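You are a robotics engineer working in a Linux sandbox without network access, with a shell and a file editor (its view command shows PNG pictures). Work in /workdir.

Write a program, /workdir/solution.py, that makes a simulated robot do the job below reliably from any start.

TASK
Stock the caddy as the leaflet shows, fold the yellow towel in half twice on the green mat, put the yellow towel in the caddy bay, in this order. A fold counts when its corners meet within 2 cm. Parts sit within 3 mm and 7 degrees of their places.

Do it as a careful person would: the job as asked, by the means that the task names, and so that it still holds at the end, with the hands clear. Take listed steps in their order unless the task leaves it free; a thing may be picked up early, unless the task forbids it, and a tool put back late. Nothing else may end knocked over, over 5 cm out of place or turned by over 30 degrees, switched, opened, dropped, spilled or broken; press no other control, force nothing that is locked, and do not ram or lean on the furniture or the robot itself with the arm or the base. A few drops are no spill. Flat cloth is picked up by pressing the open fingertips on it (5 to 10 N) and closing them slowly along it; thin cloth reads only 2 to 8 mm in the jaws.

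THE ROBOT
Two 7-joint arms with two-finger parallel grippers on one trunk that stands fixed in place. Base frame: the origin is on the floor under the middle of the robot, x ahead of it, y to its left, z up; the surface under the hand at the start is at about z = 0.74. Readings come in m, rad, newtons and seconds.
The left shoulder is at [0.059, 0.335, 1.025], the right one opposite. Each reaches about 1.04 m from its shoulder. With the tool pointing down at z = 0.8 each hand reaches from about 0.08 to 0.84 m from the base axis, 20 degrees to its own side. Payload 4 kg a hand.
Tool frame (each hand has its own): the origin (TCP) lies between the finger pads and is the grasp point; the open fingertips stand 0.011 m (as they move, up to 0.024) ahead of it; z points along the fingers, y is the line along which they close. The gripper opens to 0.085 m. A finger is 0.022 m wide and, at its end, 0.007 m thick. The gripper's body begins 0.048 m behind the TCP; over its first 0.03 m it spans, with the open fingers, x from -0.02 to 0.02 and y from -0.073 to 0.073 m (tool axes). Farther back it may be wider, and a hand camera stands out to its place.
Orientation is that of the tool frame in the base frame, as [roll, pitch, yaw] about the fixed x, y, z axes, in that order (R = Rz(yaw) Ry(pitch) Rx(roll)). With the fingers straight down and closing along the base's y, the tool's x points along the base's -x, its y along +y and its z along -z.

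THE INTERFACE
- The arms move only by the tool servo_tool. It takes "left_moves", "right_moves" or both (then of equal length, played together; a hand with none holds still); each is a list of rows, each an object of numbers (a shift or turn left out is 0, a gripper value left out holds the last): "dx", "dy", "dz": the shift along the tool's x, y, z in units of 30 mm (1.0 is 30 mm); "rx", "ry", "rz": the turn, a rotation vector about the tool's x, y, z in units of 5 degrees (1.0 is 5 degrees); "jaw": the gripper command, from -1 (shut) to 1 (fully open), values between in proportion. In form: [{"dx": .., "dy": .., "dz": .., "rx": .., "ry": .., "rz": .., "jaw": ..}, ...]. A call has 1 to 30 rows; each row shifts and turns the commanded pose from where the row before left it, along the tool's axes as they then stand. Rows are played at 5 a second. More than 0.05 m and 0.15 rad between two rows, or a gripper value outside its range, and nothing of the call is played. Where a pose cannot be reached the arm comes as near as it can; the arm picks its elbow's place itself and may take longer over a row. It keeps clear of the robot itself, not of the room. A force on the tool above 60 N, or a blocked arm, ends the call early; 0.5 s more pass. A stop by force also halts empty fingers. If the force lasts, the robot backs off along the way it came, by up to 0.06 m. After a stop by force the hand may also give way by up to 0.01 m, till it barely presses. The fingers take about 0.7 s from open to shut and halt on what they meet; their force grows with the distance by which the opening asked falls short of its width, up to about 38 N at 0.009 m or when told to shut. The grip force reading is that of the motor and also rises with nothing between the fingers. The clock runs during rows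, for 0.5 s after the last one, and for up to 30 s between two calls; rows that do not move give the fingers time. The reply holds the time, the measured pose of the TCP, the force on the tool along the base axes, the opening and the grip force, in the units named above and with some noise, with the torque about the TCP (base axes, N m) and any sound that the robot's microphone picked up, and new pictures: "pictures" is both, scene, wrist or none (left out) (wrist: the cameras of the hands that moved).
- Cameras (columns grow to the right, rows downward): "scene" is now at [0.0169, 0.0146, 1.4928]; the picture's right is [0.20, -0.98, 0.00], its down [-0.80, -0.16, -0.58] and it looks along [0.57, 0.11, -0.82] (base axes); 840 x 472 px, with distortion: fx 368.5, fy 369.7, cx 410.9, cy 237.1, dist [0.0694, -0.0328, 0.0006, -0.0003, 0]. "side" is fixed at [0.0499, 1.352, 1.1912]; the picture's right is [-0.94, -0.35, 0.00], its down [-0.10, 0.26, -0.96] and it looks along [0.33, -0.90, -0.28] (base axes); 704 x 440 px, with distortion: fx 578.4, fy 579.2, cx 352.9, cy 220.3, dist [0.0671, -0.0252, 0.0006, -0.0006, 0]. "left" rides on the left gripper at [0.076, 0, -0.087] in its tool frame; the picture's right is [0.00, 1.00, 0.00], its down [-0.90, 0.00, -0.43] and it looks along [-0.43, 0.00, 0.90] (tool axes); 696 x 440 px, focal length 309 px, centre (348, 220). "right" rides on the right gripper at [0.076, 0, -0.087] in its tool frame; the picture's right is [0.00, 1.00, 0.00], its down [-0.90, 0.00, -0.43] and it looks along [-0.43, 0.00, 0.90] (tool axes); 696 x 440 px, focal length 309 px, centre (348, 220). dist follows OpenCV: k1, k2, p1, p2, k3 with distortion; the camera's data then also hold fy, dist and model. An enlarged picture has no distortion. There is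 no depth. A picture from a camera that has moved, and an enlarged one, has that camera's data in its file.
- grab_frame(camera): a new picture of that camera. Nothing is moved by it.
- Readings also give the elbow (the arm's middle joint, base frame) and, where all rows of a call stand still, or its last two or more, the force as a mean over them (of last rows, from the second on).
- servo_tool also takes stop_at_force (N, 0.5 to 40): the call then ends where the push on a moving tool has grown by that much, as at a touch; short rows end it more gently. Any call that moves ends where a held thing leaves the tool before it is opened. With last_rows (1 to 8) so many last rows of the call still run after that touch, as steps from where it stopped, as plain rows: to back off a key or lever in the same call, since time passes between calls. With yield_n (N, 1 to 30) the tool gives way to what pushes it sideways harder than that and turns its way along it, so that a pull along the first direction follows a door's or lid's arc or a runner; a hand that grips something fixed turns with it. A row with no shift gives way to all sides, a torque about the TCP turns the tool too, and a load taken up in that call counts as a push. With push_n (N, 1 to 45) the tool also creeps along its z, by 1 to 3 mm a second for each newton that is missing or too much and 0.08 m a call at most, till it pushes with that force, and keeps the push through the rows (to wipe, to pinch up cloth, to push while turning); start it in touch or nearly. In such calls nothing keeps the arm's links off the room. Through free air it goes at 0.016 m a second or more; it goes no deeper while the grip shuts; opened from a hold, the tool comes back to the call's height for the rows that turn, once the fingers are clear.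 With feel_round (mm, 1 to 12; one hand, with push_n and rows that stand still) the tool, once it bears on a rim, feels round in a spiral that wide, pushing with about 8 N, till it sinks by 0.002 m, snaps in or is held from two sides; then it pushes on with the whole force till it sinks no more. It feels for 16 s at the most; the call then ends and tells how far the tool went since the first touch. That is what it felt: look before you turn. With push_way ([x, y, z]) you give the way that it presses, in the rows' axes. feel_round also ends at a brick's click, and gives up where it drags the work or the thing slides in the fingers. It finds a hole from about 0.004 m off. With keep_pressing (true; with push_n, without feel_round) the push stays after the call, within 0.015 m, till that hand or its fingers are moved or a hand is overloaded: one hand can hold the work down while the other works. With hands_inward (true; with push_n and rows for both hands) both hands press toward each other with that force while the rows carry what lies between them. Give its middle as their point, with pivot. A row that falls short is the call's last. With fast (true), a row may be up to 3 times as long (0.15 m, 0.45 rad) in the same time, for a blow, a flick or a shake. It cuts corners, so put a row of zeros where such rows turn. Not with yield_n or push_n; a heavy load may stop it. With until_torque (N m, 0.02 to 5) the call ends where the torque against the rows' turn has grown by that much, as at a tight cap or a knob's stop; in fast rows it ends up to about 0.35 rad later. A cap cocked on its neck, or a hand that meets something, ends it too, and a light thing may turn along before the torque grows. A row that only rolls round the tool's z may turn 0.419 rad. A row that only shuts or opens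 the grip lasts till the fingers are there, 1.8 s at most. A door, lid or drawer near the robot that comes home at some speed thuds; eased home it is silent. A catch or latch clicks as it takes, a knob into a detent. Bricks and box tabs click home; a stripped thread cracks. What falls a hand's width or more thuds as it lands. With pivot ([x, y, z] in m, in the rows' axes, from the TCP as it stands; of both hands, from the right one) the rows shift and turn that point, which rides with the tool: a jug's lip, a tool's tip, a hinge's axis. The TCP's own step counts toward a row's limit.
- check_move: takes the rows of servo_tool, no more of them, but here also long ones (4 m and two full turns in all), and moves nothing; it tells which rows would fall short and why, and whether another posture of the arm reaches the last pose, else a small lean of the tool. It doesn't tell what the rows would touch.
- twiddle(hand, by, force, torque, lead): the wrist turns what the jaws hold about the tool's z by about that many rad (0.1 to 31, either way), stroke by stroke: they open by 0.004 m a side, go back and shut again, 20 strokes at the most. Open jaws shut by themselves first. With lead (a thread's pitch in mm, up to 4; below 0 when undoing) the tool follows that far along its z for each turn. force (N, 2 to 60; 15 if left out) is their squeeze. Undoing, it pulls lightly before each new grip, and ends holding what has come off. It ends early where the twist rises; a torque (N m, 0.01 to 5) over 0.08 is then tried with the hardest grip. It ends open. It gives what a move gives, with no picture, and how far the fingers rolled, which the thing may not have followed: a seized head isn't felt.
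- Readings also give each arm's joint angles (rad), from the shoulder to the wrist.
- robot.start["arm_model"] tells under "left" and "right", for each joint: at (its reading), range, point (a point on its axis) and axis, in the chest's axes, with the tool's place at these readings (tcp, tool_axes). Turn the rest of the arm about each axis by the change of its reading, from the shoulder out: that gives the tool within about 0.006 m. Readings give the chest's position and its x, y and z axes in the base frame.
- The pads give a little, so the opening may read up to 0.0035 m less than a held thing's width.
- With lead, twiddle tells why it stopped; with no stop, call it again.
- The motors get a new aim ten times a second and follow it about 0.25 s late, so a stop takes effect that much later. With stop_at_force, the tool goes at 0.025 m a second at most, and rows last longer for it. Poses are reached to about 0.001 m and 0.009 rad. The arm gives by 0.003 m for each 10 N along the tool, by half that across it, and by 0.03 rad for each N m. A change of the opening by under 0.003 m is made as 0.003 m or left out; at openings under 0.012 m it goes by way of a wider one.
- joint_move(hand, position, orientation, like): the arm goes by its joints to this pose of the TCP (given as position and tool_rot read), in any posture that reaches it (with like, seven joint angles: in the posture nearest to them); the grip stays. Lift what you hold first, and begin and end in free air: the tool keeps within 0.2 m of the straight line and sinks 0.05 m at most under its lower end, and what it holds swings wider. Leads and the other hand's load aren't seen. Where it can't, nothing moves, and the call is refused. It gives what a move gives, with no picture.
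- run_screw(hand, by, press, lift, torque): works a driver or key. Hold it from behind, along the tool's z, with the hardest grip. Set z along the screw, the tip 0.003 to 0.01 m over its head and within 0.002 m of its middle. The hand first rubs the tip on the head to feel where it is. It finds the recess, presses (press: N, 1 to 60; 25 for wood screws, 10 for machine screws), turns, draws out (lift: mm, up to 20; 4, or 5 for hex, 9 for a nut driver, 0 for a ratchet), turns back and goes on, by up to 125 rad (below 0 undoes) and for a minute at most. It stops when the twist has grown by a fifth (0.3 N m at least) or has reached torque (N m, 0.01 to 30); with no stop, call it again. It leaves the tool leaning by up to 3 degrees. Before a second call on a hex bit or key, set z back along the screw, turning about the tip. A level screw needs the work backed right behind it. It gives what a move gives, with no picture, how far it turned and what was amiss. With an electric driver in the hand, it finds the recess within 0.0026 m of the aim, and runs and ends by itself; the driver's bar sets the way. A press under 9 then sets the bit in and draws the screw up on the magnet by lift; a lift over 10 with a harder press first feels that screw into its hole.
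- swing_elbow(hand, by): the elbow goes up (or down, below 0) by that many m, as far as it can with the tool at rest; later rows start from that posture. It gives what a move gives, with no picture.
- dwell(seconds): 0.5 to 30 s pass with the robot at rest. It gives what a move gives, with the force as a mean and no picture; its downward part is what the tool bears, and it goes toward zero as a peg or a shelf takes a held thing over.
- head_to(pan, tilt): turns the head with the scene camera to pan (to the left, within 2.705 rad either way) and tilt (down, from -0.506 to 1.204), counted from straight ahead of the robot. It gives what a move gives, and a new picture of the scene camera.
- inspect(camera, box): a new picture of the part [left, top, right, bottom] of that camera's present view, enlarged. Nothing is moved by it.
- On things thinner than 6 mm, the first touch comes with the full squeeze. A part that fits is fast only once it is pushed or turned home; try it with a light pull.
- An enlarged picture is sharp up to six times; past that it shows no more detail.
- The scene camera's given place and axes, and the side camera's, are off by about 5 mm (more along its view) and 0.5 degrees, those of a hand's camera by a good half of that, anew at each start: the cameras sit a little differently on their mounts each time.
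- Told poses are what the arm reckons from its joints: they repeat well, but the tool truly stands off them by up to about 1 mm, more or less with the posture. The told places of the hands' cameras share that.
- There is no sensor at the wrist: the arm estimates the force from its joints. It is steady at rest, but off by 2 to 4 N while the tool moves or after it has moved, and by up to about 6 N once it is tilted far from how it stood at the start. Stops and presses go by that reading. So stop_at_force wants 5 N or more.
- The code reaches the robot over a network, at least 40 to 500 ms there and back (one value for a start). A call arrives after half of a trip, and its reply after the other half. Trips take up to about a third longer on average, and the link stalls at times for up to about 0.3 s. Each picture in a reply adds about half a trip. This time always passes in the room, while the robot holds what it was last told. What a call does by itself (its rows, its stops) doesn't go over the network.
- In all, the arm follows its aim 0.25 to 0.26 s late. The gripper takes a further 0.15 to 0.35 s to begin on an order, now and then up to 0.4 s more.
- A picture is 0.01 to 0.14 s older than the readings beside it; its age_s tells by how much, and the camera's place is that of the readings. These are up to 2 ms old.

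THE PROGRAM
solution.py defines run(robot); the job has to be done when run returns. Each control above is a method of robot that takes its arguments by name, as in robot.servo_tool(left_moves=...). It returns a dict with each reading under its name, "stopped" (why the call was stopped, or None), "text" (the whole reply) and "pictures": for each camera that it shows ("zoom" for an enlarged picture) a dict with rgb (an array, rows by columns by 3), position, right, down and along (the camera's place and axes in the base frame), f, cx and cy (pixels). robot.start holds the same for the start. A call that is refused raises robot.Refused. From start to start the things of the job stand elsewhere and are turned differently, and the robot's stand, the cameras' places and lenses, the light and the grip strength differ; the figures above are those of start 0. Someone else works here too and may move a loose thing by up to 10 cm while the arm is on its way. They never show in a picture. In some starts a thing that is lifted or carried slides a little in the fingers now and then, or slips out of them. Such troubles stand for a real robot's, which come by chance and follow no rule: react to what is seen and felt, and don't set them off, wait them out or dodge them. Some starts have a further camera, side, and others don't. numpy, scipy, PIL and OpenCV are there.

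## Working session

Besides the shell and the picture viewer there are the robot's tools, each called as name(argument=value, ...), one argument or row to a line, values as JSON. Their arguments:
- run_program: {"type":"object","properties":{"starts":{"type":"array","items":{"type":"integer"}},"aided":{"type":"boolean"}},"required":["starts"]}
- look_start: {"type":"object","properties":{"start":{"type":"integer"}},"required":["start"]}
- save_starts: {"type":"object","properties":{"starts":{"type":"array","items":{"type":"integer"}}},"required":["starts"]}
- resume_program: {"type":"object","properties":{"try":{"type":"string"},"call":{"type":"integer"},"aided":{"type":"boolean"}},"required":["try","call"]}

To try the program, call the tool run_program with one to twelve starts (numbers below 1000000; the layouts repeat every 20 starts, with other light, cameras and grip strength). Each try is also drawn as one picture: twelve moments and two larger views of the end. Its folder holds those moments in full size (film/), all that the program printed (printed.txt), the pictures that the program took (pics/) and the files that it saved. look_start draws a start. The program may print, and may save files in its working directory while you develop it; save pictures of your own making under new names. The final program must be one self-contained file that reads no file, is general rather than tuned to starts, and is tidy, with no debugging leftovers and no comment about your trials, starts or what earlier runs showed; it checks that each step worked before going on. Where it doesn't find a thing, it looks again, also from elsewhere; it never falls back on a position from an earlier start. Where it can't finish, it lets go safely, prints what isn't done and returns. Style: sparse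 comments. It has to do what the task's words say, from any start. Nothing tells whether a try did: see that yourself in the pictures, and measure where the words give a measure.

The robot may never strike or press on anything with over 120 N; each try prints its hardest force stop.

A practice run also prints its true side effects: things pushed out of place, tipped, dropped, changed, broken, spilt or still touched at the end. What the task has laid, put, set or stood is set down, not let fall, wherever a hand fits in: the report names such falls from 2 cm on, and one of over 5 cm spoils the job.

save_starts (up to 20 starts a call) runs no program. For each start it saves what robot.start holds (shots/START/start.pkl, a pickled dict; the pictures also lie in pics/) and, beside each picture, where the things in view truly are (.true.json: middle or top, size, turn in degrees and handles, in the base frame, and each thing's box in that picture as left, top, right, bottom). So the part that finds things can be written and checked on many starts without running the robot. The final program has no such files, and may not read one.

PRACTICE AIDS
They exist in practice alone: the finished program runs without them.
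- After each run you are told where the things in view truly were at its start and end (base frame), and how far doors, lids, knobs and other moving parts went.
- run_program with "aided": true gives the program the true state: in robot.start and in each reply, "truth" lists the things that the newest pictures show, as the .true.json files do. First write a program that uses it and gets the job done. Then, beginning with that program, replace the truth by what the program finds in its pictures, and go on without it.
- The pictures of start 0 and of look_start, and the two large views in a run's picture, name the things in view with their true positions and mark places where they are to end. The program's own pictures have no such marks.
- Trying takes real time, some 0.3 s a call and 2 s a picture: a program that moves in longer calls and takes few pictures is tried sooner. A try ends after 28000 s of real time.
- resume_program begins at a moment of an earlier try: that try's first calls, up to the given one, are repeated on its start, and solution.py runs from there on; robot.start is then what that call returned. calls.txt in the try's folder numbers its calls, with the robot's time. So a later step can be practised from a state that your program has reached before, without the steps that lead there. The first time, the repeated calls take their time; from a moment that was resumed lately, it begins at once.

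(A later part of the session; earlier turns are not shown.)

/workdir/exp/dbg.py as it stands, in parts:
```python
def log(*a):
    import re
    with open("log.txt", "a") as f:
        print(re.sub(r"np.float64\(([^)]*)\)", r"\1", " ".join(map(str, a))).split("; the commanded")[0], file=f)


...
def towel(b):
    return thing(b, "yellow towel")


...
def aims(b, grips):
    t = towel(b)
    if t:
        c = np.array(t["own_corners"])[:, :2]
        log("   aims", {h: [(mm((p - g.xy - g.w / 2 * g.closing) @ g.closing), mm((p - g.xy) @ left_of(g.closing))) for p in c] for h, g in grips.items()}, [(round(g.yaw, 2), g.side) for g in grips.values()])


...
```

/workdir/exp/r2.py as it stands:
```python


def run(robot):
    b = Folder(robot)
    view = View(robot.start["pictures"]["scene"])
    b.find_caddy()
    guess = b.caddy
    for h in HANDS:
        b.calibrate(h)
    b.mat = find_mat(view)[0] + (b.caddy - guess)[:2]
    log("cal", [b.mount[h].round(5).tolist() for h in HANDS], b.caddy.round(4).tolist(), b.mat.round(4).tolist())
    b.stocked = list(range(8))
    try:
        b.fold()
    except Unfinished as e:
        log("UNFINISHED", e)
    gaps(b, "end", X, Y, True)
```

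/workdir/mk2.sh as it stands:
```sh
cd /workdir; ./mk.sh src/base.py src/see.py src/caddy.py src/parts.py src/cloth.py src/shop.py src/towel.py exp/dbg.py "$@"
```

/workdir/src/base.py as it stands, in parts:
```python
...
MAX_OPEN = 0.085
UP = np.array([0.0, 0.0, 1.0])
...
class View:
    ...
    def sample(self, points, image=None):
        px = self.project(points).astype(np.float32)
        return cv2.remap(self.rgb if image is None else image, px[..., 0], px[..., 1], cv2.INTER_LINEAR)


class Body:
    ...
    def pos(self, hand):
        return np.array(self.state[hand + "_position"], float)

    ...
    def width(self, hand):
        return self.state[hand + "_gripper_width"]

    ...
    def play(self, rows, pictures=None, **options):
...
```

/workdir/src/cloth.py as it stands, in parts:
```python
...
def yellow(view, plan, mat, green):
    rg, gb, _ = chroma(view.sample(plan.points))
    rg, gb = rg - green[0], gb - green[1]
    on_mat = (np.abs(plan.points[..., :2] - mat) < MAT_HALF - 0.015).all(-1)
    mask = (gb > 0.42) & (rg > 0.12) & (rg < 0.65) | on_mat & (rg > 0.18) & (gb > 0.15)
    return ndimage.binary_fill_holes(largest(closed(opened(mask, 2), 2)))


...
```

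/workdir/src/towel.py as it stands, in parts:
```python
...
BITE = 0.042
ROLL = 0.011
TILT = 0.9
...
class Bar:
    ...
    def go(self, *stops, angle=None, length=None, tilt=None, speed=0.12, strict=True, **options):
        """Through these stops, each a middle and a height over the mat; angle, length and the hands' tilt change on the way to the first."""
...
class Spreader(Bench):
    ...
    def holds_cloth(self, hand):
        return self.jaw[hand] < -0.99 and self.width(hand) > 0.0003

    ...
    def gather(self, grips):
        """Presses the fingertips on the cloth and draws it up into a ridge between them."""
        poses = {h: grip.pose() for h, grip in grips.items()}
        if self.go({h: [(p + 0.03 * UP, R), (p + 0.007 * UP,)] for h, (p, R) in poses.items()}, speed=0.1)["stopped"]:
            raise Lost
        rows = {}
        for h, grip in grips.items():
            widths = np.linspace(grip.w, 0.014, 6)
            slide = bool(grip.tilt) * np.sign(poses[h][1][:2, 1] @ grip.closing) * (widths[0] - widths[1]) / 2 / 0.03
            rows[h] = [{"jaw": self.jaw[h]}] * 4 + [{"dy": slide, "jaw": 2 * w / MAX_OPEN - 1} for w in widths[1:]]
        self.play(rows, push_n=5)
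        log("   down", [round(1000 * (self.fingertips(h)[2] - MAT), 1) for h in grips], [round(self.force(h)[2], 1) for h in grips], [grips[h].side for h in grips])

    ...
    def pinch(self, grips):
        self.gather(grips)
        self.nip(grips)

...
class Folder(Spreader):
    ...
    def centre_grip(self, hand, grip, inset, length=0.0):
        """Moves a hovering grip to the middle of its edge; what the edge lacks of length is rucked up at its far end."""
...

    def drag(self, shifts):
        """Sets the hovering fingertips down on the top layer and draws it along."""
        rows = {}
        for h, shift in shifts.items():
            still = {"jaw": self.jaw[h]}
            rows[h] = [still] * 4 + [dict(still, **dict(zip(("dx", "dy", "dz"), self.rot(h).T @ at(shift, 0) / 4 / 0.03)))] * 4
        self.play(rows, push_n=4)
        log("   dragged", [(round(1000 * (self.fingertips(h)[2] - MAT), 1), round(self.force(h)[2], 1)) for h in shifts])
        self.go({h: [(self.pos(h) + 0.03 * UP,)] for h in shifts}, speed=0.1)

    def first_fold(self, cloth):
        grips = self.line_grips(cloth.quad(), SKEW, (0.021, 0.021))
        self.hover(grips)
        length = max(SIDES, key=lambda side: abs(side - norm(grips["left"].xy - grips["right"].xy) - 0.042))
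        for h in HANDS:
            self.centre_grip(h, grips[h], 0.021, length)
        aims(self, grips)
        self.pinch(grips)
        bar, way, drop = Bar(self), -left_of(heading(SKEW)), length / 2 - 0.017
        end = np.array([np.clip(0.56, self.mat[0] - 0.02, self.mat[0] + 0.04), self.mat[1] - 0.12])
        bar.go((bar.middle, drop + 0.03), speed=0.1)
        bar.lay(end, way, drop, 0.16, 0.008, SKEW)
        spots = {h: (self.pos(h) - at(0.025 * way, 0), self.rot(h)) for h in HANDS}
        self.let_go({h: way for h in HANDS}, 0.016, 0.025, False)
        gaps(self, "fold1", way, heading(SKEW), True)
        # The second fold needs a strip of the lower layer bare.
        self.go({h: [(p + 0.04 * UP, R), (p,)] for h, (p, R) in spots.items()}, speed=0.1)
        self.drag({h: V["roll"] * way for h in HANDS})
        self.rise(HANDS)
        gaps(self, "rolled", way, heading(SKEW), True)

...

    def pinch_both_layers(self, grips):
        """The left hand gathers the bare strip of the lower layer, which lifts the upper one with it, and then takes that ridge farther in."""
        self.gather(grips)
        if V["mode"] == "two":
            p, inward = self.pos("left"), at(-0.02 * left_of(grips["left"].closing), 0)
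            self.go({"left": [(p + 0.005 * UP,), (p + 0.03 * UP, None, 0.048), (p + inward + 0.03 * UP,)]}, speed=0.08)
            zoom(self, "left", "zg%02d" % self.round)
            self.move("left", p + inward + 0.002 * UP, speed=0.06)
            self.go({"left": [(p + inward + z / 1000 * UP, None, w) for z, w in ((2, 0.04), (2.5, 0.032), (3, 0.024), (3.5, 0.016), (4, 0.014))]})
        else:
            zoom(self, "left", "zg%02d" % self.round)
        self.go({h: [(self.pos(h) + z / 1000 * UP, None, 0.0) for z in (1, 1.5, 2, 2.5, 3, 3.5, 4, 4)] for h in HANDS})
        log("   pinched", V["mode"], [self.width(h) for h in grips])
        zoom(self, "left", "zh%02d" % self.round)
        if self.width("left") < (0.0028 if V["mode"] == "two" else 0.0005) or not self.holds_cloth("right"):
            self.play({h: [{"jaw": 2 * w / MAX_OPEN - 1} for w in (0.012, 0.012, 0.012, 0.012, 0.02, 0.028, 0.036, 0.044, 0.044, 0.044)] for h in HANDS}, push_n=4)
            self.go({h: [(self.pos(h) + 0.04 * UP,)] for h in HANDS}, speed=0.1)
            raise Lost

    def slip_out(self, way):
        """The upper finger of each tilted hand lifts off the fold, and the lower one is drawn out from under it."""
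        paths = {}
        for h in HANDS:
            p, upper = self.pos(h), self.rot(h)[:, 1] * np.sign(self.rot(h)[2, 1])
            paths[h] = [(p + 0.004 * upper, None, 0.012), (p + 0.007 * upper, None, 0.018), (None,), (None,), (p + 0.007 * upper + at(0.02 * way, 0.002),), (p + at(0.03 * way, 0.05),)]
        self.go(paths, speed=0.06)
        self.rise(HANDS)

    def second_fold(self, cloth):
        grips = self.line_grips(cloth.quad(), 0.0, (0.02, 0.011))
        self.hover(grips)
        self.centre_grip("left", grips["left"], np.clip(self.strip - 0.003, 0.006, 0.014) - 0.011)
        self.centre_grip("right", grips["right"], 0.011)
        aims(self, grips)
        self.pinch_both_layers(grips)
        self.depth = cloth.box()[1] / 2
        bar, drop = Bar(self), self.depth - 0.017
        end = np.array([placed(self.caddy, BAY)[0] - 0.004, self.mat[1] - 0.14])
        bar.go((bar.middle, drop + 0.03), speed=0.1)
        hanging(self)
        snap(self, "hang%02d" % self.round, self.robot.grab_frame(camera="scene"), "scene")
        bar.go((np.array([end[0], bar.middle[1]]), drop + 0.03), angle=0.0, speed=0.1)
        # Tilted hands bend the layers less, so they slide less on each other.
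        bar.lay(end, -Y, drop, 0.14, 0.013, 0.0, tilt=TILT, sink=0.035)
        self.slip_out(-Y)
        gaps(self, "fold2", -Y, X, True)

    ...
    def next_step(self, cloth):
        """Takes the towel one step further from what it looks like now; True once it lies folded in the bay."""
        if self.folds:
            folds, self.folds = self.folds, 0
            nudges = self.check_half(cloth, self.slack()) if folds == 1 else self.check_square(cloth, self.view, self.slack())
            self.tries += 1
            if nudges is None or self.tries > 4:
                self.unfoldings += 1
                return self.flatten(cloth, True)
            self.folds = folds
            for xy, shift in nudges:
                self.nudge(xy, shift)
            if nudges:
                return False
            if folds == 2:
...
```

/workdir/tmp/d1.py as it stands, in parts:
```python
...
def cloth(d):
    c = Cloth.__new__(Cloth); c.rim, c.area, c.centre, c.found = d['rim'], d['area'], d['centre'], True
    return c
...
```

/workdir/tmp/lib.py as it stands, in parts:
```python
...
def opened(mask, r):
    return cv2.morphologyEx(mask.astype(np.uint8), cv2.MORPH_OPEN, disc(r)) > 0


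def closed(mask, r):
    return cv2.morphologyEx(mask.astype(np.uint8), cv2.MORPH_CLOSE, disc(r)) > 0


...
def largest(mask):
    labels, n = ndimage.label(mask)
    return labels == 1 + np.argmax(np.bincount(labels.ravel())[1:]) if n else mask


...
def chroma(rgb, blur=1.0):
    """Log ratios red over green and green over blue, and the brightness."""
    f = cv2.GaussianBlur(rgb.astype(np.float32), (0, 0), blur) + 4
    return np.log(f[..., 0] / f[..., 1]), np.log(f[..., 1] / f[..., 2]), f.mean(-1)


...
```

```bash
cd /workdir && python3 - <<'E'
s=open('src/cloth.py').read()
s=s.replace('''    rg, gb, _ = chroma(view.sample(plan.points))
    rg, gb = rg - green[0], gb - green[1]
''','''    rgb = view.sample(plan.points)
    rg, gb, _ = chroma(rgb)
    rg, gb = rg - green[0], gb - green[1]
''')
s=s.replace('''    return ndimage.binary_fill_holes(largest(closed(opened(mask, 2), 2)))
''','''    # The towel's shadow has its hue too, but little of its glow.
    glow = cv2.GaussianBlur(rgb[..., 0].astype(np.float32) - rgb[..., 2], (0, 0), 1.0)
    mask &= glow > 0.25 * np.median(glow[mask]) if mask.any() else False
    return ndimage.binary_fill_holes(largest(closed(opened(mask, 2), 2)))
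''')
open('src/cloth.py','w').write(s)
s=open('src/towel.py').read()
a=s.index('    def pinch_both_layers'); b=s.index('    def slip_out')
s=s[:a]+s[b:]
s=s.replace('''    def drag(self, shifts):''','''    def unpinch(self, hands):
        """Opens with the fingertips pressed on, which strokes the ridge flat."""
        self.play({h: [{"jaw": 2 * w / MAX_OPEN - 1} for w in (0.012, 0.012, 0.012, 0.012, 0.02, 0.028, 0.036, 0.044, 0.044, 0.044)] for h in hands}, push_n=4)
        self.go({h: [(self.pos(h) + 0.03 * UP,)] for h in hands}, speed=0.1)

    def pinch_line(self, grips):
        """A hand that stays empty tries again while the other holds on."""
        empty = grips
        for _ in range(3):
            self.gather(empty)
            self.go({h: [(self.pos(h) + z / 1000 * UP, None, 0.0) for z in (1, 1.5, 2, 2.5, 3, 3.5, 4, 4)] for h in empty})
            log("   pinched line", [self.width(h) for h in grips])
            empty = {h: grip for h, grip in grips.items() if not self.holds_cloth(h)}
            if not empty:
                return
            self.unpinch(empty)
        if len(empty) < len(grips):
            self.unpinch(set(grips) - set(empty))
        raise Lost

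    def drag(self, shifts):''')
s=s.replace('''        aims(self, grips)
        self.pinch(grips)
''','''        aims(self, grips)
        self.pinch_line(grips)
''')
s=s.replace('self.pinch_both_layers(grips)','self.pinch_line(grips)')
s=s.replace('V["roll"]','ROLL').replace('ROLL = 0.011','ROLL = 0.016')
s=s.replace('self.centre_grip("right", grips["right"], 0.011)','self.centre_grip("right", grips["right"], 0.013 + min(0.05 * abs(grips["right"].side), 0.007))')
s=s.replace('self.play(rows, push_n=5)','self.play(rows, push_n=6 if any(grip.tilt for grip in grips.values()) else 7)')
s=s.replace('self.tries > 4','self.tries > 5')
s=s.replace('''    def second_fold(self, cloth):
''','''    def second_fold(self, cloth):
        """The left hand takes the bare strip of the lower layer, and the upper layer rides on it."""
''')
open('src/towel.py','w').write(s)
E
grep -n 'V\[' src/towel.py; ./mk2.sh exp/r2.py && timeout 500 python3 tmp/fake4.py 10 7 2 0 2>&1 | tail -8
```

```text
    8 gap 0.079 0.005 roll 0.76 [672, 274, 814] [396, 204, 814]
  done 11 10s
2 [0.6   0.235]
    0 gap 0.219 0.281 roll 3.0 [454, 91, 1065] [531, -324, 1002]
    0 gap 0.218 0.28 roll 2.88 [455, 98, 1069] [528, -319, 1004]
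  done 11 10s
0 [0.6   0.335]
  done 11 11s
```

run_program(
  starts=[8,9,10,11,12,13,14,15,16,17,18,19],
  aided=true,
)

```text
start 8: the program ran to its end; ended at 609 s after 304 calls; force stops 0; side effects: none; picture: runs/076_start8/film.png
truly, at the start (base frame, m): mix oil bottle middle [0.571, -0.223, 0.789], turned -146.0 degrees; mix oil bottle middle [0.35, -0.217, 0.789], turned -45.0 degrees; fuel stabilizer bottle middle [0.486, -0.24, 0.796], turned 133.0 degrees; grease jar middle [0.667, -0.335, 0.769], turned 144.0 degrees; plug socket middle [0.485, -0.39, 0.771], turned 5.0 degrees; long spark plug middle [0.41, -0.232, 0.787], turned 0.0 degrees; long spark plug middle [0.41, -0.28, 0.787], turned 0.0 degrees; tire gauge middle [0.41, -0.328, 0.808], turned 0.0 degrees; yellow towel middle [0.613, 0.236, 0.763], its own corners [[0.589, 0.254, 0.743], [0.564, 0.139, 0.768], [0.552, 0.18, 0.773], [0.699, 0.285, 0.743]], 24% lying open; green mat top [0.55, 0.285, 0.742], turned -90.0 degrees; caddy bay top [0.469, -0.06, 0.744], turned -90.0 degrees; tractor caddy middle [0.525, -0.06, 0.757], turned -90.0 degrees
truly, at the end (base frame, m): mix oil bottle middle [0.571, -0.223, 0.789], turned -146.0 degrees; mix oil bottle middle [0.35, -0.217, 0.789], turned -45.0 degrees; fuel stabilizer bottle middle [0.486, -0.24, 0.796], turned 133.0 degrees; grease jar middle [0.667, -0.335, 0.769], turned 144.0 degrees; plug socket middle [0.485, -0.39, 0.771], turned 5.0 degrees; long spark plug middle [0.41, -0.232, 0.787], turned 0.0 degrees; long spark plug middle [0.41, -0.28, 0.787], turned 0.0 degrees; tire gauge middle [0.41, -0.328, 0.808], turned 0.0 degrees; yellow towel middle [0.595, 0.226, 0.75], its own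 corners [[0.753, 0.346, 0.743], [0.47, 0.316, 0.743], [0.419, 0.173, 0.743], [0.565, 0.172, 0.744]], 55% lying open; green mat top [0.55, 0.285, 0.742], turned -90.0 degrees; caddy bay top [0.469, -0.06, 0.744], turned -90.0 degrees; tractor caddy middle [0.525, -0.06, 0.757], turned -90.0 degrees

start 9: the program ran to its end; ended at 568 s after 256 calls; force stops 0; side effects: none; picture: runs/076_start9/film.png
truly, at the start (base frame, m): mix oil bottle middle [0.531, -0.394, 0.789], turned 168.0 degrees; mix oil bottle middle [0.428, -0.384, 0.789], turned -172.0 degrees; fuel stabilizer bottle middle [0.61, -0.5, 0.796], turned 11.0 degrees; grease jar middle [0.677, -0.365, 0.769], turned -105.0 degrees; plug socket middle [0.35, -0.535, 0.771], turned -89.0 degrees; long spark plug middle [0.36, -0.382, 0.787], turned 0.0 degrees; long spark plug middle [0.36, -0.43, 0.787], turned 0.0 degrees; tire gauge middle [0.36, -0.478, 0.808], turned 0.0 degrees; yellow towel middle [0.54, 0.152, 0.762], its own corners [[0.523, 0.165, 0.743], [0.498, 0.055, 0.775], [0.495, 0.051, 0.782], [0.634, 0.211, 0.743]], 27% lying open; green mat top [0.5, 0.135, 0.742], turned -90.0 degrees; caddy bay top [0.419, -0.21, 0.744], turned -90.0 degrees; tractor caddy middle [0.475, -0.21, 0.757], turned -90.0 degrees
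truly, at the end (base frame, m): mix oil bottle middle [0.531, -0.394, 0.789], turned 168.0 degrees; mix oil bottle middle [0.428, -0.384, 0.789], turned -172.0 degrees; fuel stabilizer bottle middle [0.61, -0.5, 0.796], turned 11.0 degrees; grease jar middle [0.677, -0.365, 0.769], turned -105.0 degrees; plug socket middle [0.35, -0.535, 0.771], turned -89.0 degrees; long spark plug middle [0.36, -0.382, 0.787], turned 0.0 degrees; long spark plug middle [0.36, -0.43, 0.787], turned 0.0 degrees; tire gauge middle [0.36, -0.478, 0.808], turned 0.0 degrees; yellow towel middle [0.542, 0.135, 0.755], its own corners [[0.44, 0.218, 0.753], [0.668, 0.178, 0.744], [0.504, 0.057, 0.756], [0.389, 0.189, 0.743]], 37% lying open; green mat top [0.5, 0.135, 0.742], turned -90.0 degrees; caddy bay top [0.419, -0.21, 0.744], turned -90.0 degrees; tractor caddy middle [0.475, -0.21, 0.757], turned -90.0 degrees; leaflet middle [0.83, -0.299, 0.873], turned -93.0 degrees

start 10: the program ran to its end; ended at 526 s after 232 calls; force stops 0; side effects: none; picture: runs/076_start10/film.png
truly, at the start (base frame, m): mix oil bottle middle [0.46, -0.238, 0.789], turned -170.0 degrees; mix oil bottle middle [0.539, -0.357, 0.789], turned 48.0 degrees; fuel stabilizer bottle middle [0.474, -0.36, 0.796], turned -10.0 degrees; grease jar middle [0.371, -0.373, 0.769], turned 135.0 degrees; plug socket middle [0.271, -0.398, 0.771], turned -79.0 degrees; long spark plug middle [0.31, -0.232, 0.787], turned 0.0 degrees; long spark plug middle [0.31, -0.28, 0.787], turned 0.0 degrees; tire gauge middle [0.31, -0.328, 0.808], turned 0.0 degrees; yellow towel middle [0.5, 0.298, 0.766], its own corners [[0.487, 0.302, 0.743], [0.51, 0.2, 0.781], [0.452, 0.229, 0.75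], [0.556, 0.335, 0.743]], 20% lying open; green mat top [0.45, 0.285, 0.742], turned -90.0 degrees; caddy bay top [0.369, -0.06, 0.744], turned -90.0 degrees; tractor caddy middle [0.425, -0.06, 0.757], turned -90.0 degrees; leaflet middle [0.789, -0.165, 0.873], turned -93.0 degrees
truly, at the end (base frame, m): mix oil bottle middle [0.46, -0.238, 0.789], turned -170.0 degrees; mix oil bottle middle [0.539, -0.357, 0.789], turned 48.0 degrees; fuel stabilizer bottle middle [0.474, -0.36, 0.796], turned -10.0 degrees; grease jar middle [0.371, -0.373, 0.769], turned 135.0 degrees; plug socket middle [0.271, -0.398, 0.771], turned -79.0 degrees; long spark plug middle [0.31, -0.232, 0.787], turned 0.0 degrees; long spark plug middle [0.31, -0.28, 0.787], turned 0.0 degrees; tire gauge middle [0.31, -0.328, 0.808], turned 0.0 degrees; yellow towel middle [0.421, 0.409, 0.753], its own corners [[0.333, 0.421, 0.752], [0.355, 0.356, 0.743], [0.35, 0.499, 0.754], [0.629, 0.432, 0.753]], 40% lying open; green mat top [0.45, 0.285, 0.742], turned -90.0 degrees; caddy bay top [0.369, -0.06, 0.744], turned -90.0 degrees; tractor caddy middle [0.425, -0.06, 0.757], turned -90.0 degrees; leaflet middle [0.789, -0.165, 0.873], turned -93.0 degrees

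start 11: the program ran to its end; ended at 546 s after 254 calls; force stops 0; side effects: none; picture: runs/076_start11/film.png
truly, at the start (base frame, m): mix oil bottle middle [0.43, -0.413, 0.789], turned -91.0 degrees; mix oil bottle middle [0.627, -0.289, 0.789], turned 109.0 degrees; fuel stabilizer bottle middle [0.312, -0.324, 0.796], turned -90.0 degrees; grease jar middle [0.463, -0.35, 0.769], turned -178.0 degrees; plug socket middle [0.561, -0.346, 0.771], turned -46.0 degrees; long spark plug middle [0.36, -0.282, 0.787], turned 0.0 degrees; long spark plug middle [0.36, -0.33, 0.787], turned 0.0 degrees; tire gauge middle [0.36, -0.378, 0.808], turned 0.0 degrees; yellow towel middle [0.484, 0.249, 0.763], its own corners [[0.473, 0.273, 0.743], [0.4, 0.192, 0.754], [0.422, 0.182, 0.775], [0.602, 0.299, 0.743]], 26% lying open; green mat top [0.5, 0.235, 0.742], turned -90.0 degrees; caddy bay top [0.419, -0.11, 0.744], turned -90.0 degrees; leaflet middle [0.799, -0.227, 0.873], turned -92.0 degrees; tractor caddy middle [0.475, -0.11, 0.757], turned -90.0 degrees
truly, at the end (base frame, m): mix oil bottle middle [0.43, -0.413, 0.789], turned -91.0 degrees; mix oil bottle middle [0.627, -0.289, 0.789], turned 109.0 degrees; fuel stabilizer bottle middle [0.312, -0.324, 0.796], turned -90.0 degrees; grease jar middle [0.463, -0.35, 0.769], turned -178.0 degrees; plug socket middle [0.561, -0.346, 0.771], turned -46.0 degrees; long spark plug middle [0.36, -0.282, 0.787], turned 0.0 degrees; long spark plug middle [0.36, -0.33, 0.787], turned 0.0 degrees; tire gauge middle [0.36, -0.378, 0.808], turned 0.0 degrees; yellow towel middle [0.559, 0.204, 0.747], its own corners [[0.467, 0.036, 0.743], [0.657, 0.101, 0.75], [0.677, 0.334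, 0.745], [0.448, 0.279, 0.75]], 73% lying open; green mat top [0.5, 0.235, 0.742], turned -90.0 degrees; caddy bay top [0.419, -0.11, 0.744], turned -90.0 degrees; tractor caddy middle [0.475, -0.11, 0.757], turned -90.0 degrees; leaflet middle [0.799, -0.227, 0.873], turned -92.0 degrees

start 12: the program ran to its end; ended at 245 s after 121 calls; force stops 0; side effects: none; picture: runs/076_start12/film.png
truly, at the start (base frame, m): mix oil bottle middle [0.355, -0.372, 0.789], turned -84.0 degrees; mix oil bottle middle [0.738, -0.331, 0.789], turned 152.0 degrees; fuel stabilizer bottle middle [0.506, -0.375, 0.796], turned -2.0 degrees; grease jar middle [0.436, -0.479, 0.769], turned 3.0 degrees; plug socket middle [0.535, -0.501, 0.771], turned 54.0 degrees; long spark plug middle [0.41, -0.332, 0.787], turned 0.0 degrees; long spark plug middle [0.41, -0.38, 0.787], turned 0.0 degrees; tire gauge middle [0.41, -0.428, 0.808], turned 0.0 degrees; yellow towel middle [0.663, 0.183, 0.761], its own corners [[0.639, 0.202, 0.743], [0.62, 0.084, 0.779], [0.623, 0.076, 0.777], [0.774, 0.221, 0.742]], 31% lying open; green mat top [0.55, 0.185, 0.742], turned -90.0 degrees; caddy bay top [0.469, -0.16, 0.744], turned -90.0 degrees; tractor caddy middle [0.525, -0.16, 0.757], turned -90.0 degrees
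truly, at the end (base frame, m): mix oil bottle middle [0.355, -0.372, 0.789], turned -84.0 degrees; mix oil bottle middle [0.738, -0.331, 0.789], turned 152.0 degrees; fuel stabilizer bottle middle [0.506, -0.375, 0.796], turned -2.0 degrees; grease jar middle [0.436, -0.479, 0.769], turned 3.0 degrees; plug socket middle [0.535, -0.501, 0.771], turned 54.0 degrees; long spark plug middle [0.41, -0.332, 0.787], turned 0.0 degrees; long spark plug middle [0.41, -0.38, 0.787], turned 0.0 degrees; tire gauge middle [0.41, -0.428, 0.808], turned 0.0 degrees; yellow towel middle [0.471, -0.159, 0.748], its own corners [[0.546, -0.104, 0.754], [0.552, -0.092, 0.746], [0.556, -0.089, 0.749], [0.547, -0.087, 0.748]], 27% lying open; green mat top [0.55, 0.185, 0.742], turned -90.0 degrees; caddy bay top [0.469, -0.16, 0.744], turned -90.0 degrees; tractor caddy middle [0.525, -0.16, 0.757], turned -90.0 degrees

start 13: the program ran to its end; ended at 527 s after 204 calls; force stops 0; side effects: none; picture: runs/076_start13/film.png
truly, at the start (base frame, m): mix oil bottle middle [0.686, -0.32, 0.789], turned -102.0 degrees; mix oil bottle middle [0.589, -0.294, 0.789], turned 42.0 degrees; fuel stabilizer bottle middle [0.514, -0.267, 0.796], turned 135.0 degrees; grease jar middle [0.602, -0.408, 0.769], turned -112.0 degrees; plug socket middle [0.793, -0.201, 0.771], turned 53.0 degrees; long spark plug middle [0.46, -0.232, 0.787], turned 0.0 degrees; long spark plug middle [0.46, -0.28, 0.787], turned 0.0 degrees; tire gauge middle [0.46, -0.328, 0.808], turned 0.0 degrees; yellow towel middle [0.616, 0.33, 0.766], its own corners [[0.593, 0.33, 0.743], [0.633, 0.222, 0.764], [0.55, 0.279, 0.761], [0.674, 0.384, 0.744]], 21% lying open; green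 mat top [0.6, 0.285, 0.742], turned -90.0 degrees; caddy bay top [0.519, -0.06, 0.744], turned -90.0 degrees; tractor caddy middle [0.575, -0.06, 0.757], turned -90.0 degrees
truly, at the end (base frame, m): mix oil bottle middle [0.686, -0.32, 0.789], turned -102.0 degrees; mix oil bottle middle [0.589, -0.294, 0.789], turned 42.0 degrees; fuel stabilizer bottle middle [0.514, -0.267, 0.796], turned 135.0 degrees; grease jar middle [0.602, -0.408, 0.769], turned -112.0 degrees; plug socket middle [0.793, -0.201, 0.771], turned 53.0 degrees; long spark plug middle [0.46, -0.232, 0.787], turned 0.0 degrees; long spark plug middle [0.46, -0.28, 0.787], turned 0.0 degrees; tire gauge middle [0.46, -0.328, 0.808], turned 0.0 degrees; yellow towel middle [0.678, 0.343, 0.748], its own corners [[0.827, 0.219, 0.744], [0.538, 0.199, 0.753], [0.543, 0.482, 0.761], [0.736, 0.377, 0.781]], 75% lying open; green mat top [0.6, 0.285, 0.742], turned -90.0 degrees; caddy bay top [0.519, -0.06, 0.744], turned -90.0 degrees; tractor caddy middle [0.575, -0.06, 0.757], turned -90.0 degrees

start 14: the program ran to its end; ended at 550 s after 299 calls; force stops 0; side effects: none; picture: runs/076_start14/film.png
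truly, at the start (base frame, m): mix oil bottle middle [0.516, -0.42, 0.789], turned -90.0 degrees; mix oil bottle middle [0.563, -0.358, 0.789], turned -39.0 degrees; fuel stabilizer bottle middle [0.729, -0.431, 0.796], turned 42.0 degrees; grease jar middle [0.54, -0.493, 0.769], turned -131.0 degrees; plug socket middle [0.394, -0.504, 0.771], turned -34.0 degrees; long spark plug middle [0.41, -0.332, 0.787], turned 0.0 degrees; long spark plug middle [0.41, -0.38, 0.787], turned 0.0 degrees; tire gauge middle [0.41, -0.428, 0.808], turned 0.0 degrees; yellow towel middle [0.628, 0.17, 0.759], its own corners [[0.628, 0.18, 0.743], [0.549, 0.112, 0.745], [0.573, 0.077, 0.758], [0.75, 0.207, 0.743]], 30% lying open; green mat top [0.55, 0.185, 0.742], turned -90.0 degrees; caddy bay top [0.469, -0.16, 0.744], turned -90.0 degrees; tractor caddy middle [0.525, -0.16, 0.757], turned -90.0 degrees
truly, at the end (base frame, m): mix oil bottle middle [0.516, -0.42, 0.789], turned -90.0 degrees; mix oil bottle middle [0.563, -0.358, 0.789], turned -39.0 degrees; fuel stabilizer bottle middle [0.729, -0.431, 0.796], turned 42.0 degrees; grease jar middle [0.54, -0.493, 0.769], turned -131.0 degrees; plug socket middle [0.394, -0.504, 0.771], turned -34.0 degrees; long spark plug middle [0.41, -0.332, 0.787], turned 0.0 degrees; long spark plug middle [0.41, -0.38, 0.787], turned 0.0 degrees; tire gauge middle [0.41, -0.428, 0.808], turned 0.0 degrees; yellow towel middle [0.592, 0.19, 0.744], its own corners [[0.442, 0.344, 0.747], [0.433, 0.046, 0.745], [0.729, 0.049, 0.765], [0.708, 0.318, 0.752]], 89% lying open; green mat top [0.55, 0.185, 0.742], turned -90.0 degrees; caddy bay top [0.469, -0.16, 0.744], turned -90.0 degrees; tractor caddy middle [0.525, -0.16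, 0.757], turned -90.0 degrees

start 15: the program ran to its end; ended at 572 s after 299 calls; force stops 0; side effects: none; picture: runs/076_start15/film.png
truly, at the start (base frame, m): mix oil bottle middle [0.437, -0.303, 0.789], turned -65.0 degrees; mix oil bottle middle [0.398, -0.446, 0.789], turned 15.0 degrees; fuel stabilizer bottle middle [0.622, -0.295, 0.796], turned -179.0 degrees; grease jar middle [0.574, -0.386, 0.769], turned -133.0 degrees; plug socket middle [0.538, -0.326, 0.771], turned -40.0 degrees; long spark plug middle [0.36, -0.282, 0.787], turned 0.0 degrees; long spark plug middle [0.36, -0.33, 0.787], turned 0.0 degrees; tire gauge middle [0.36, -0.378, 0.808], turned 0.0 degrees; yellow towel middle [0.501, 0.191, 0.763], its own corners [[0.481, 0.198, 0.743], [0.456, 0.106, 0.756], [0.457, 0.099, 0.753], [0.59, 0.236, 0.743]], 25% lying open; green mat top [0.5, 0.235, 0.742], turned -90.0 degrees; caddy bay top [0.419, -0.11, 0.744], turned -90.0 degrees; tractor caddy middle [0.475, -0.11, 0.757], turned -90.0 degrees; leaflet middle [0.837, -0.177, 0.873], turned -91.0 degrees
truly, at the end (base frame, m): mix oil bottle middle [0.437, -0.303, 0.789], turned -65.0 degrees; mix oil bottle middle [0.398, -0.446, 0.789], turned 15.0 degrees; fuel stabilizer bottle middle [0.622, -0.295, 0.796], turned -179.0 degrees; grease jar middle [0.574, -0.386, 0.769], turned -133.0 degrees; plug socket middle [0.538, -0.326, 0.771], turned -40.0 degrees; long spark plug middle [0.36, -0.282, 0.787], turned 0.0 degrees; long spark plug middle [0.36, -0.33, 0.787], turned 0.0 degrees; tire gauge middle [0.36, -0.378, 0.808], turned 0.0 degrees; yellow towel middle [0.547, 0.221, 0.744], its own corners [[0.652, 0.383, 0.745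], [0.411, 0.383, 0.747], [0.407, 0.057, 0.743], [0.636, 0.064, 0.745]], 88% lying open; green mat top [0.5, 0.235, 0.742], turned -90.0 degrees; caddy bay top [0.419, -0.11, 0.744], turned -90.0 degrees; tractor caddy middle [0.475, -0.11, 0.757], turned -90.0 degrees; leaflet middle [0.837, -0.177, 0.873], turned -91.0 degrees

start 16: the program ran to its end; ended at 325 s after 152 calls; force stops 0; side effects: none; picture: runs/076_start16/film.png
truly, at the start (base frame, m): mix oil bottle middle [0.692, -0.267, 0.789], turned -39.0 degrees; mix oil bottle middle [0.678, -0.354, 0.789], turned -73.0 degrees; fuel stabilizer bottle middle [0.403, -0.347, 0.796], turned -140.0 degrees; grease jar middle [0.58, -0.255, 0.769], turned -15.0 degrees; plug socket middle [0.472, -0.401, 0.771], turned -56.0 degrees; long spark plug middle [0.46, -0.232, 0.787], turned 0.0 degrees; long spark plug middle [0.46, -0.28, 0.787], turned 0.0 degrees; tire gauge middle [0.46, -0.328, 0.808], turned 0.0 degrees; yellow towel middle [0.651, 0.288, 0.763], its own corners [[0.626, 0.309, 0.743], [0.627, 0.199, 0.781], [0.591, 0.251, 0.784], [0.719, 0.333, 0.743]], 23% lying open; green mat top [0.6, 0.285, 0.742], turned -90.0 degrees; caddy bay top [0.519, -0.06, 0.744], turned -90.0 degrees; tractor caddy middle [0.575, -0.06, 0.757], turned -90.0 degrees
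truly, at the end (base frame, m): mix oil bottle middle [0.692, -0.267, 0.789], turned -39.0 degrees; mix oil bottle middle [0.678, -0.354, 0.789], turned -73.0 degrees; fuel stabilizer bottle middle [0.403, -0.347, 0.796], turned -140.0 degrees; grease jar middle [0.58, -0.255, 0.769], turned -15.0 degrees; plug socket middle [0.472, -0.401, 0.771], turned -56.0 degrees; long spark plug middle [0.46, -0.232, 0.787], turned 0.0 degrees; long spark plug middle [0.46, -0.28, 0.787], turned 0.0 degrees; tire gauge middle [0.46, -0.328, 0.808], turned 0.0 degrees; yellow towel middle [0.512, -0.058, 0.749], its own corners [[0.578, 0.029, 0.755], [0.56, 0.028, 0.748], [0.579, 0.012, 0.763], [0.572, 0.029, 0.754]], 26% lying open; green mat top [0.6, 0.285, 0.742], turned -90.0 degrees; caddy bay top [0.519, -0.06, 0.744], turned -90.0 degrees; tractor caddy middle [0.575, -0.06, 0.757], turned -90.0 degrees

start 17: the program ran to its end; ended at 636 s after 331 calls; force stops 0; side effects: none; picture: runs/076_start17/film.png
truly, at the start (base frame, m): mix oil bottle middle [0.797, -0.355, 0.789], turned 62.0 degrees; mix oil bottle middle [0.624, -0.3, 0.789], turned -85.0 degrees; fuel stabilizer bottle middle [0.628, -0.383, 0.796], turned -83.0 degrees; grease jar middle [0.548, -0.376, 0.769], turned -31.0 degrees; plug socket middle [0.709, -0.287, 0.771], turned -30.0 degrees; long spark plug middle [0.46, -0.232, 0.787], turned 0.0 degrees; long spark plug middle [0.46, -0.28, 0.787], turned 0.0 degrees; tire gauge middle [0.46, -0.328, 0.808], turned 0.0 degrees; yellow towel middle [0.627, 0.262, 0.764], its own corners [[0.6, 0.278, 0.743], [0.593, 0.169, 0.782], [0.59, 0.17, 0.774], [0.693, 0.319, 0.743]], 23% lying open; green mat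 top [0.6, 0.285, 0.742], turned -90.0 degrees; caddy bay top [0.519, -0.06, 0.744], turned -90.0 degrees; tractor caddy middle [0.575, -0.06, 0.757], turned -90.0 degrees
truly, at the end (base frame, m): mix oil bottle middle [0.797, -0.355, 0.789], turned 62.0 degrees; mix oil bottle middle [0.624, -0.3, 0.789], turned -85.0 degrees; fuel stabilizer bottle middle [0.628, -0.383, 0.796], turned -83.0 degrees; grease jar middle [0.548, -0.376, 0.769], turned -31.0 degrees; plug socket middle [0.709, -0.287, 0.771], turned -30.0 degrees; long spark plug middle [0.46, -0.232, 0.787], turned 0.0 degrees; long spark plug middle [0.46, -0.28, 0.787], turned 0.0 degrees; tire gauge middle [0.46, -0.328, 0.808], turned 0.0 degrees; yellow towel middle [0.623, 0.278, 0.744], its own corners [[0.462, 0.427, 0.743], [0.472, 0.138, 0.743], [0.748, 0.132, 0.748], [0.733, 0.423, 0.745]], 91% lying open; green mat top [0.6, 0.285, 0.742], turned -90.0 degrees; caddy bay top [0.519, -0.06, 0.744], turned -90.0 degrees; tractor caddy middle [0.575, -0.06, 0.757], turned -90.0 degrees

start 18: the program ran to its end; ended at 526 s after 240 calls; force stops 0; side effects: none; picture: runs/076_start18/film.png
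truly, at the start (base frame, m): mix oil bottle middle [0.551, -0.389, 0.789], turned 14.0 degrees; mix oil bottle middle [0.514, -0.462, 0.789], turned -15.0 degrees; fuel stabilizer bottle middle [0.386, -0.495, 0.796], turned 116.0 degrees; grease jar middle [0.3, -0.393, 0.769], turned 119.0 degrees; plug socket middle [0.656, -0.347, 0.771], turned 71.0 degrees; long spark plug middle [0.36, -0.332, 0.787], turned 0.0 degrees; long spark plug middle [0.36, -0.38, 0.787], turned 0.0 degrees; tire gauge middle [0.36, -0.428, 0.808], turned 0.0 degrees; yellow towel middle [0.543, 0.113, 0.766], its own corners [[0.521, 0.128, 0.743], [0.553, 0.017, 0.781], [0.515, 0.026, 0.76], [0.607, 0.154, 0.743]], 20% lying open; green mat top [0.5, 0.185, 0.742], turned -90.0 degrees; caddy bay top [0.419, -0.16, 0.744], turned -90.0 degrees; tractor caddy middle [0.475, -0.16, 0.757], turned -90.0 degrees; leaflet middle [0.821, -0.289, 0.873], turned -83.0 degrees
truly, at the end (base frame, m): mix oil bottle middle [0.551, -0.389, 0.789], turned 14.0 degrees; mix oil bottle middle [0.514, -0.462, 0.789], turned -15.0 degrees; fuel stabilizer bottle middle [0.386, -0.495, 0.796], turned 116.0 degrees; grease jar middle [0.3, -0.393, 0.769], turned 119.0 degrees; plug socket middle [0.656, -0.347, 0.771], turned 71.0 degrees; long spark plug middle [0.36, -0.332, 0.787], turned 0.0 degrees; long spark plug middle [0.36, -0.38, 0.787], turned 0.0 degrees; tire gauge middle [0.36, -0.428, 0.808], turned 0.0 degrees; yellow towel middle [0.52, 0.168, 0.744], its own corners [[0.666, 0.323, 0.743], [0.684, 0.054, 0.759], [0.376, 0.007, 0.752], [0.346, 0.293, 0.743]], 97% lying open; green mat top [0.5, 0.185, 0.742], turned -90.0 degrees; caddy bay top [0.412, -0.159, 0.744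], turned -90.0 degrees; tractor caddy middle [0.468, -0.159, 0.757], turned -90.0 degrees; leaflet middle [0.822, -0.291, 0.873], turned -83.0 degrees

start 19: the program ran to its end; ended at 544 s after 259 calls; force stops 0; side effects: none; picture: runs/076_start19/film.png
truly, at the start (base frame, m): mix oil bottle middle [0.562, -0.293, 0.789], turned -77.0 degrees; mix oil bottle middle [0.596, -0.437, 0.789], turned -107.0 degrees; fuel stabilizer bottle middle [0.429, -0.42, 0.796], turned 113.0 degrees; grease jar middle [0.656, -0.277, 0.769], turned 176.0 degrees; plug socket middle [0.292, -0.369, 0.771], turned -80.0 degrees; long spark plug middle [0.36, -0.282, 0.787], turned 0.0 degrees; long spark plug middle [0.36, -0.33, 0.787], turned 0.0 degrees; tire gauge middle [0.36, -0.378, 0.808], turned 0.0 degrees; yellow towel middle [0.52, 0.264, 0.761], its own corners [[0.507, 0.279, 0.743], [0.44, 0.207, 0.752], [0.463, 0.191, 0.782], [0.631, 0.292, 0.743]], 26% lying open; green mat top [0.5, 0.235, 0.742], turned -90.0 degrees; caddy bay top [0.419, -0.11, 0.744], turned -90.0 degrees; tractor caddy middle [0.475, -0.11, 0.757], turned -90.0 degrees; leaflet middle [0.808, -0.223, 0.873], turned -92.0 degrees
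truly, at the end (base frame, m): mix oil bottle middle [0.562, -0.293, 0.789], turned -77.0 degrees; mix oil bottle middle [0.596, -0.437, 0.789], turned -107.0 degrees; fuel stabilizer bottle middle [0.429, -0.42, 0.796], turned 113.0 degrees; grease jar middle [0.656, -0.277, 0.769], turned 176.0 degrees; plug socket middle [0.292, -0.369, 0.771], turned -80.0 degrees; long spark plug middle [0.36, -0.282, 0.787], turned 0.0 degrees; long spark plug middle [0.36, -0.33, 0.787], turned 0.0 degrees; tire gauge middle [0.36, -0.378, 0.808], turned 0.0 degrees; yellow towel middle [0.558, 0.199, 0.748], its own corners [[0.609, 0.1, 0.744], [0.652, 0.361, 0.743], [0.386, 0.302, 0.743], [0.464, 0.078, 0.743]], 69% lying open; green mat top [0.5, 0.235, 0.742], turned -90.0 degrees; caddy bay top [0.419, -0.11, 0.744], turned -90.0 degrees; tractor caddy middle [0.475, -0.11, 0.757], turned -90.0 degrees; leaflet middle [0.808, -0.223, 0.873], turned -92.0 degrees
```

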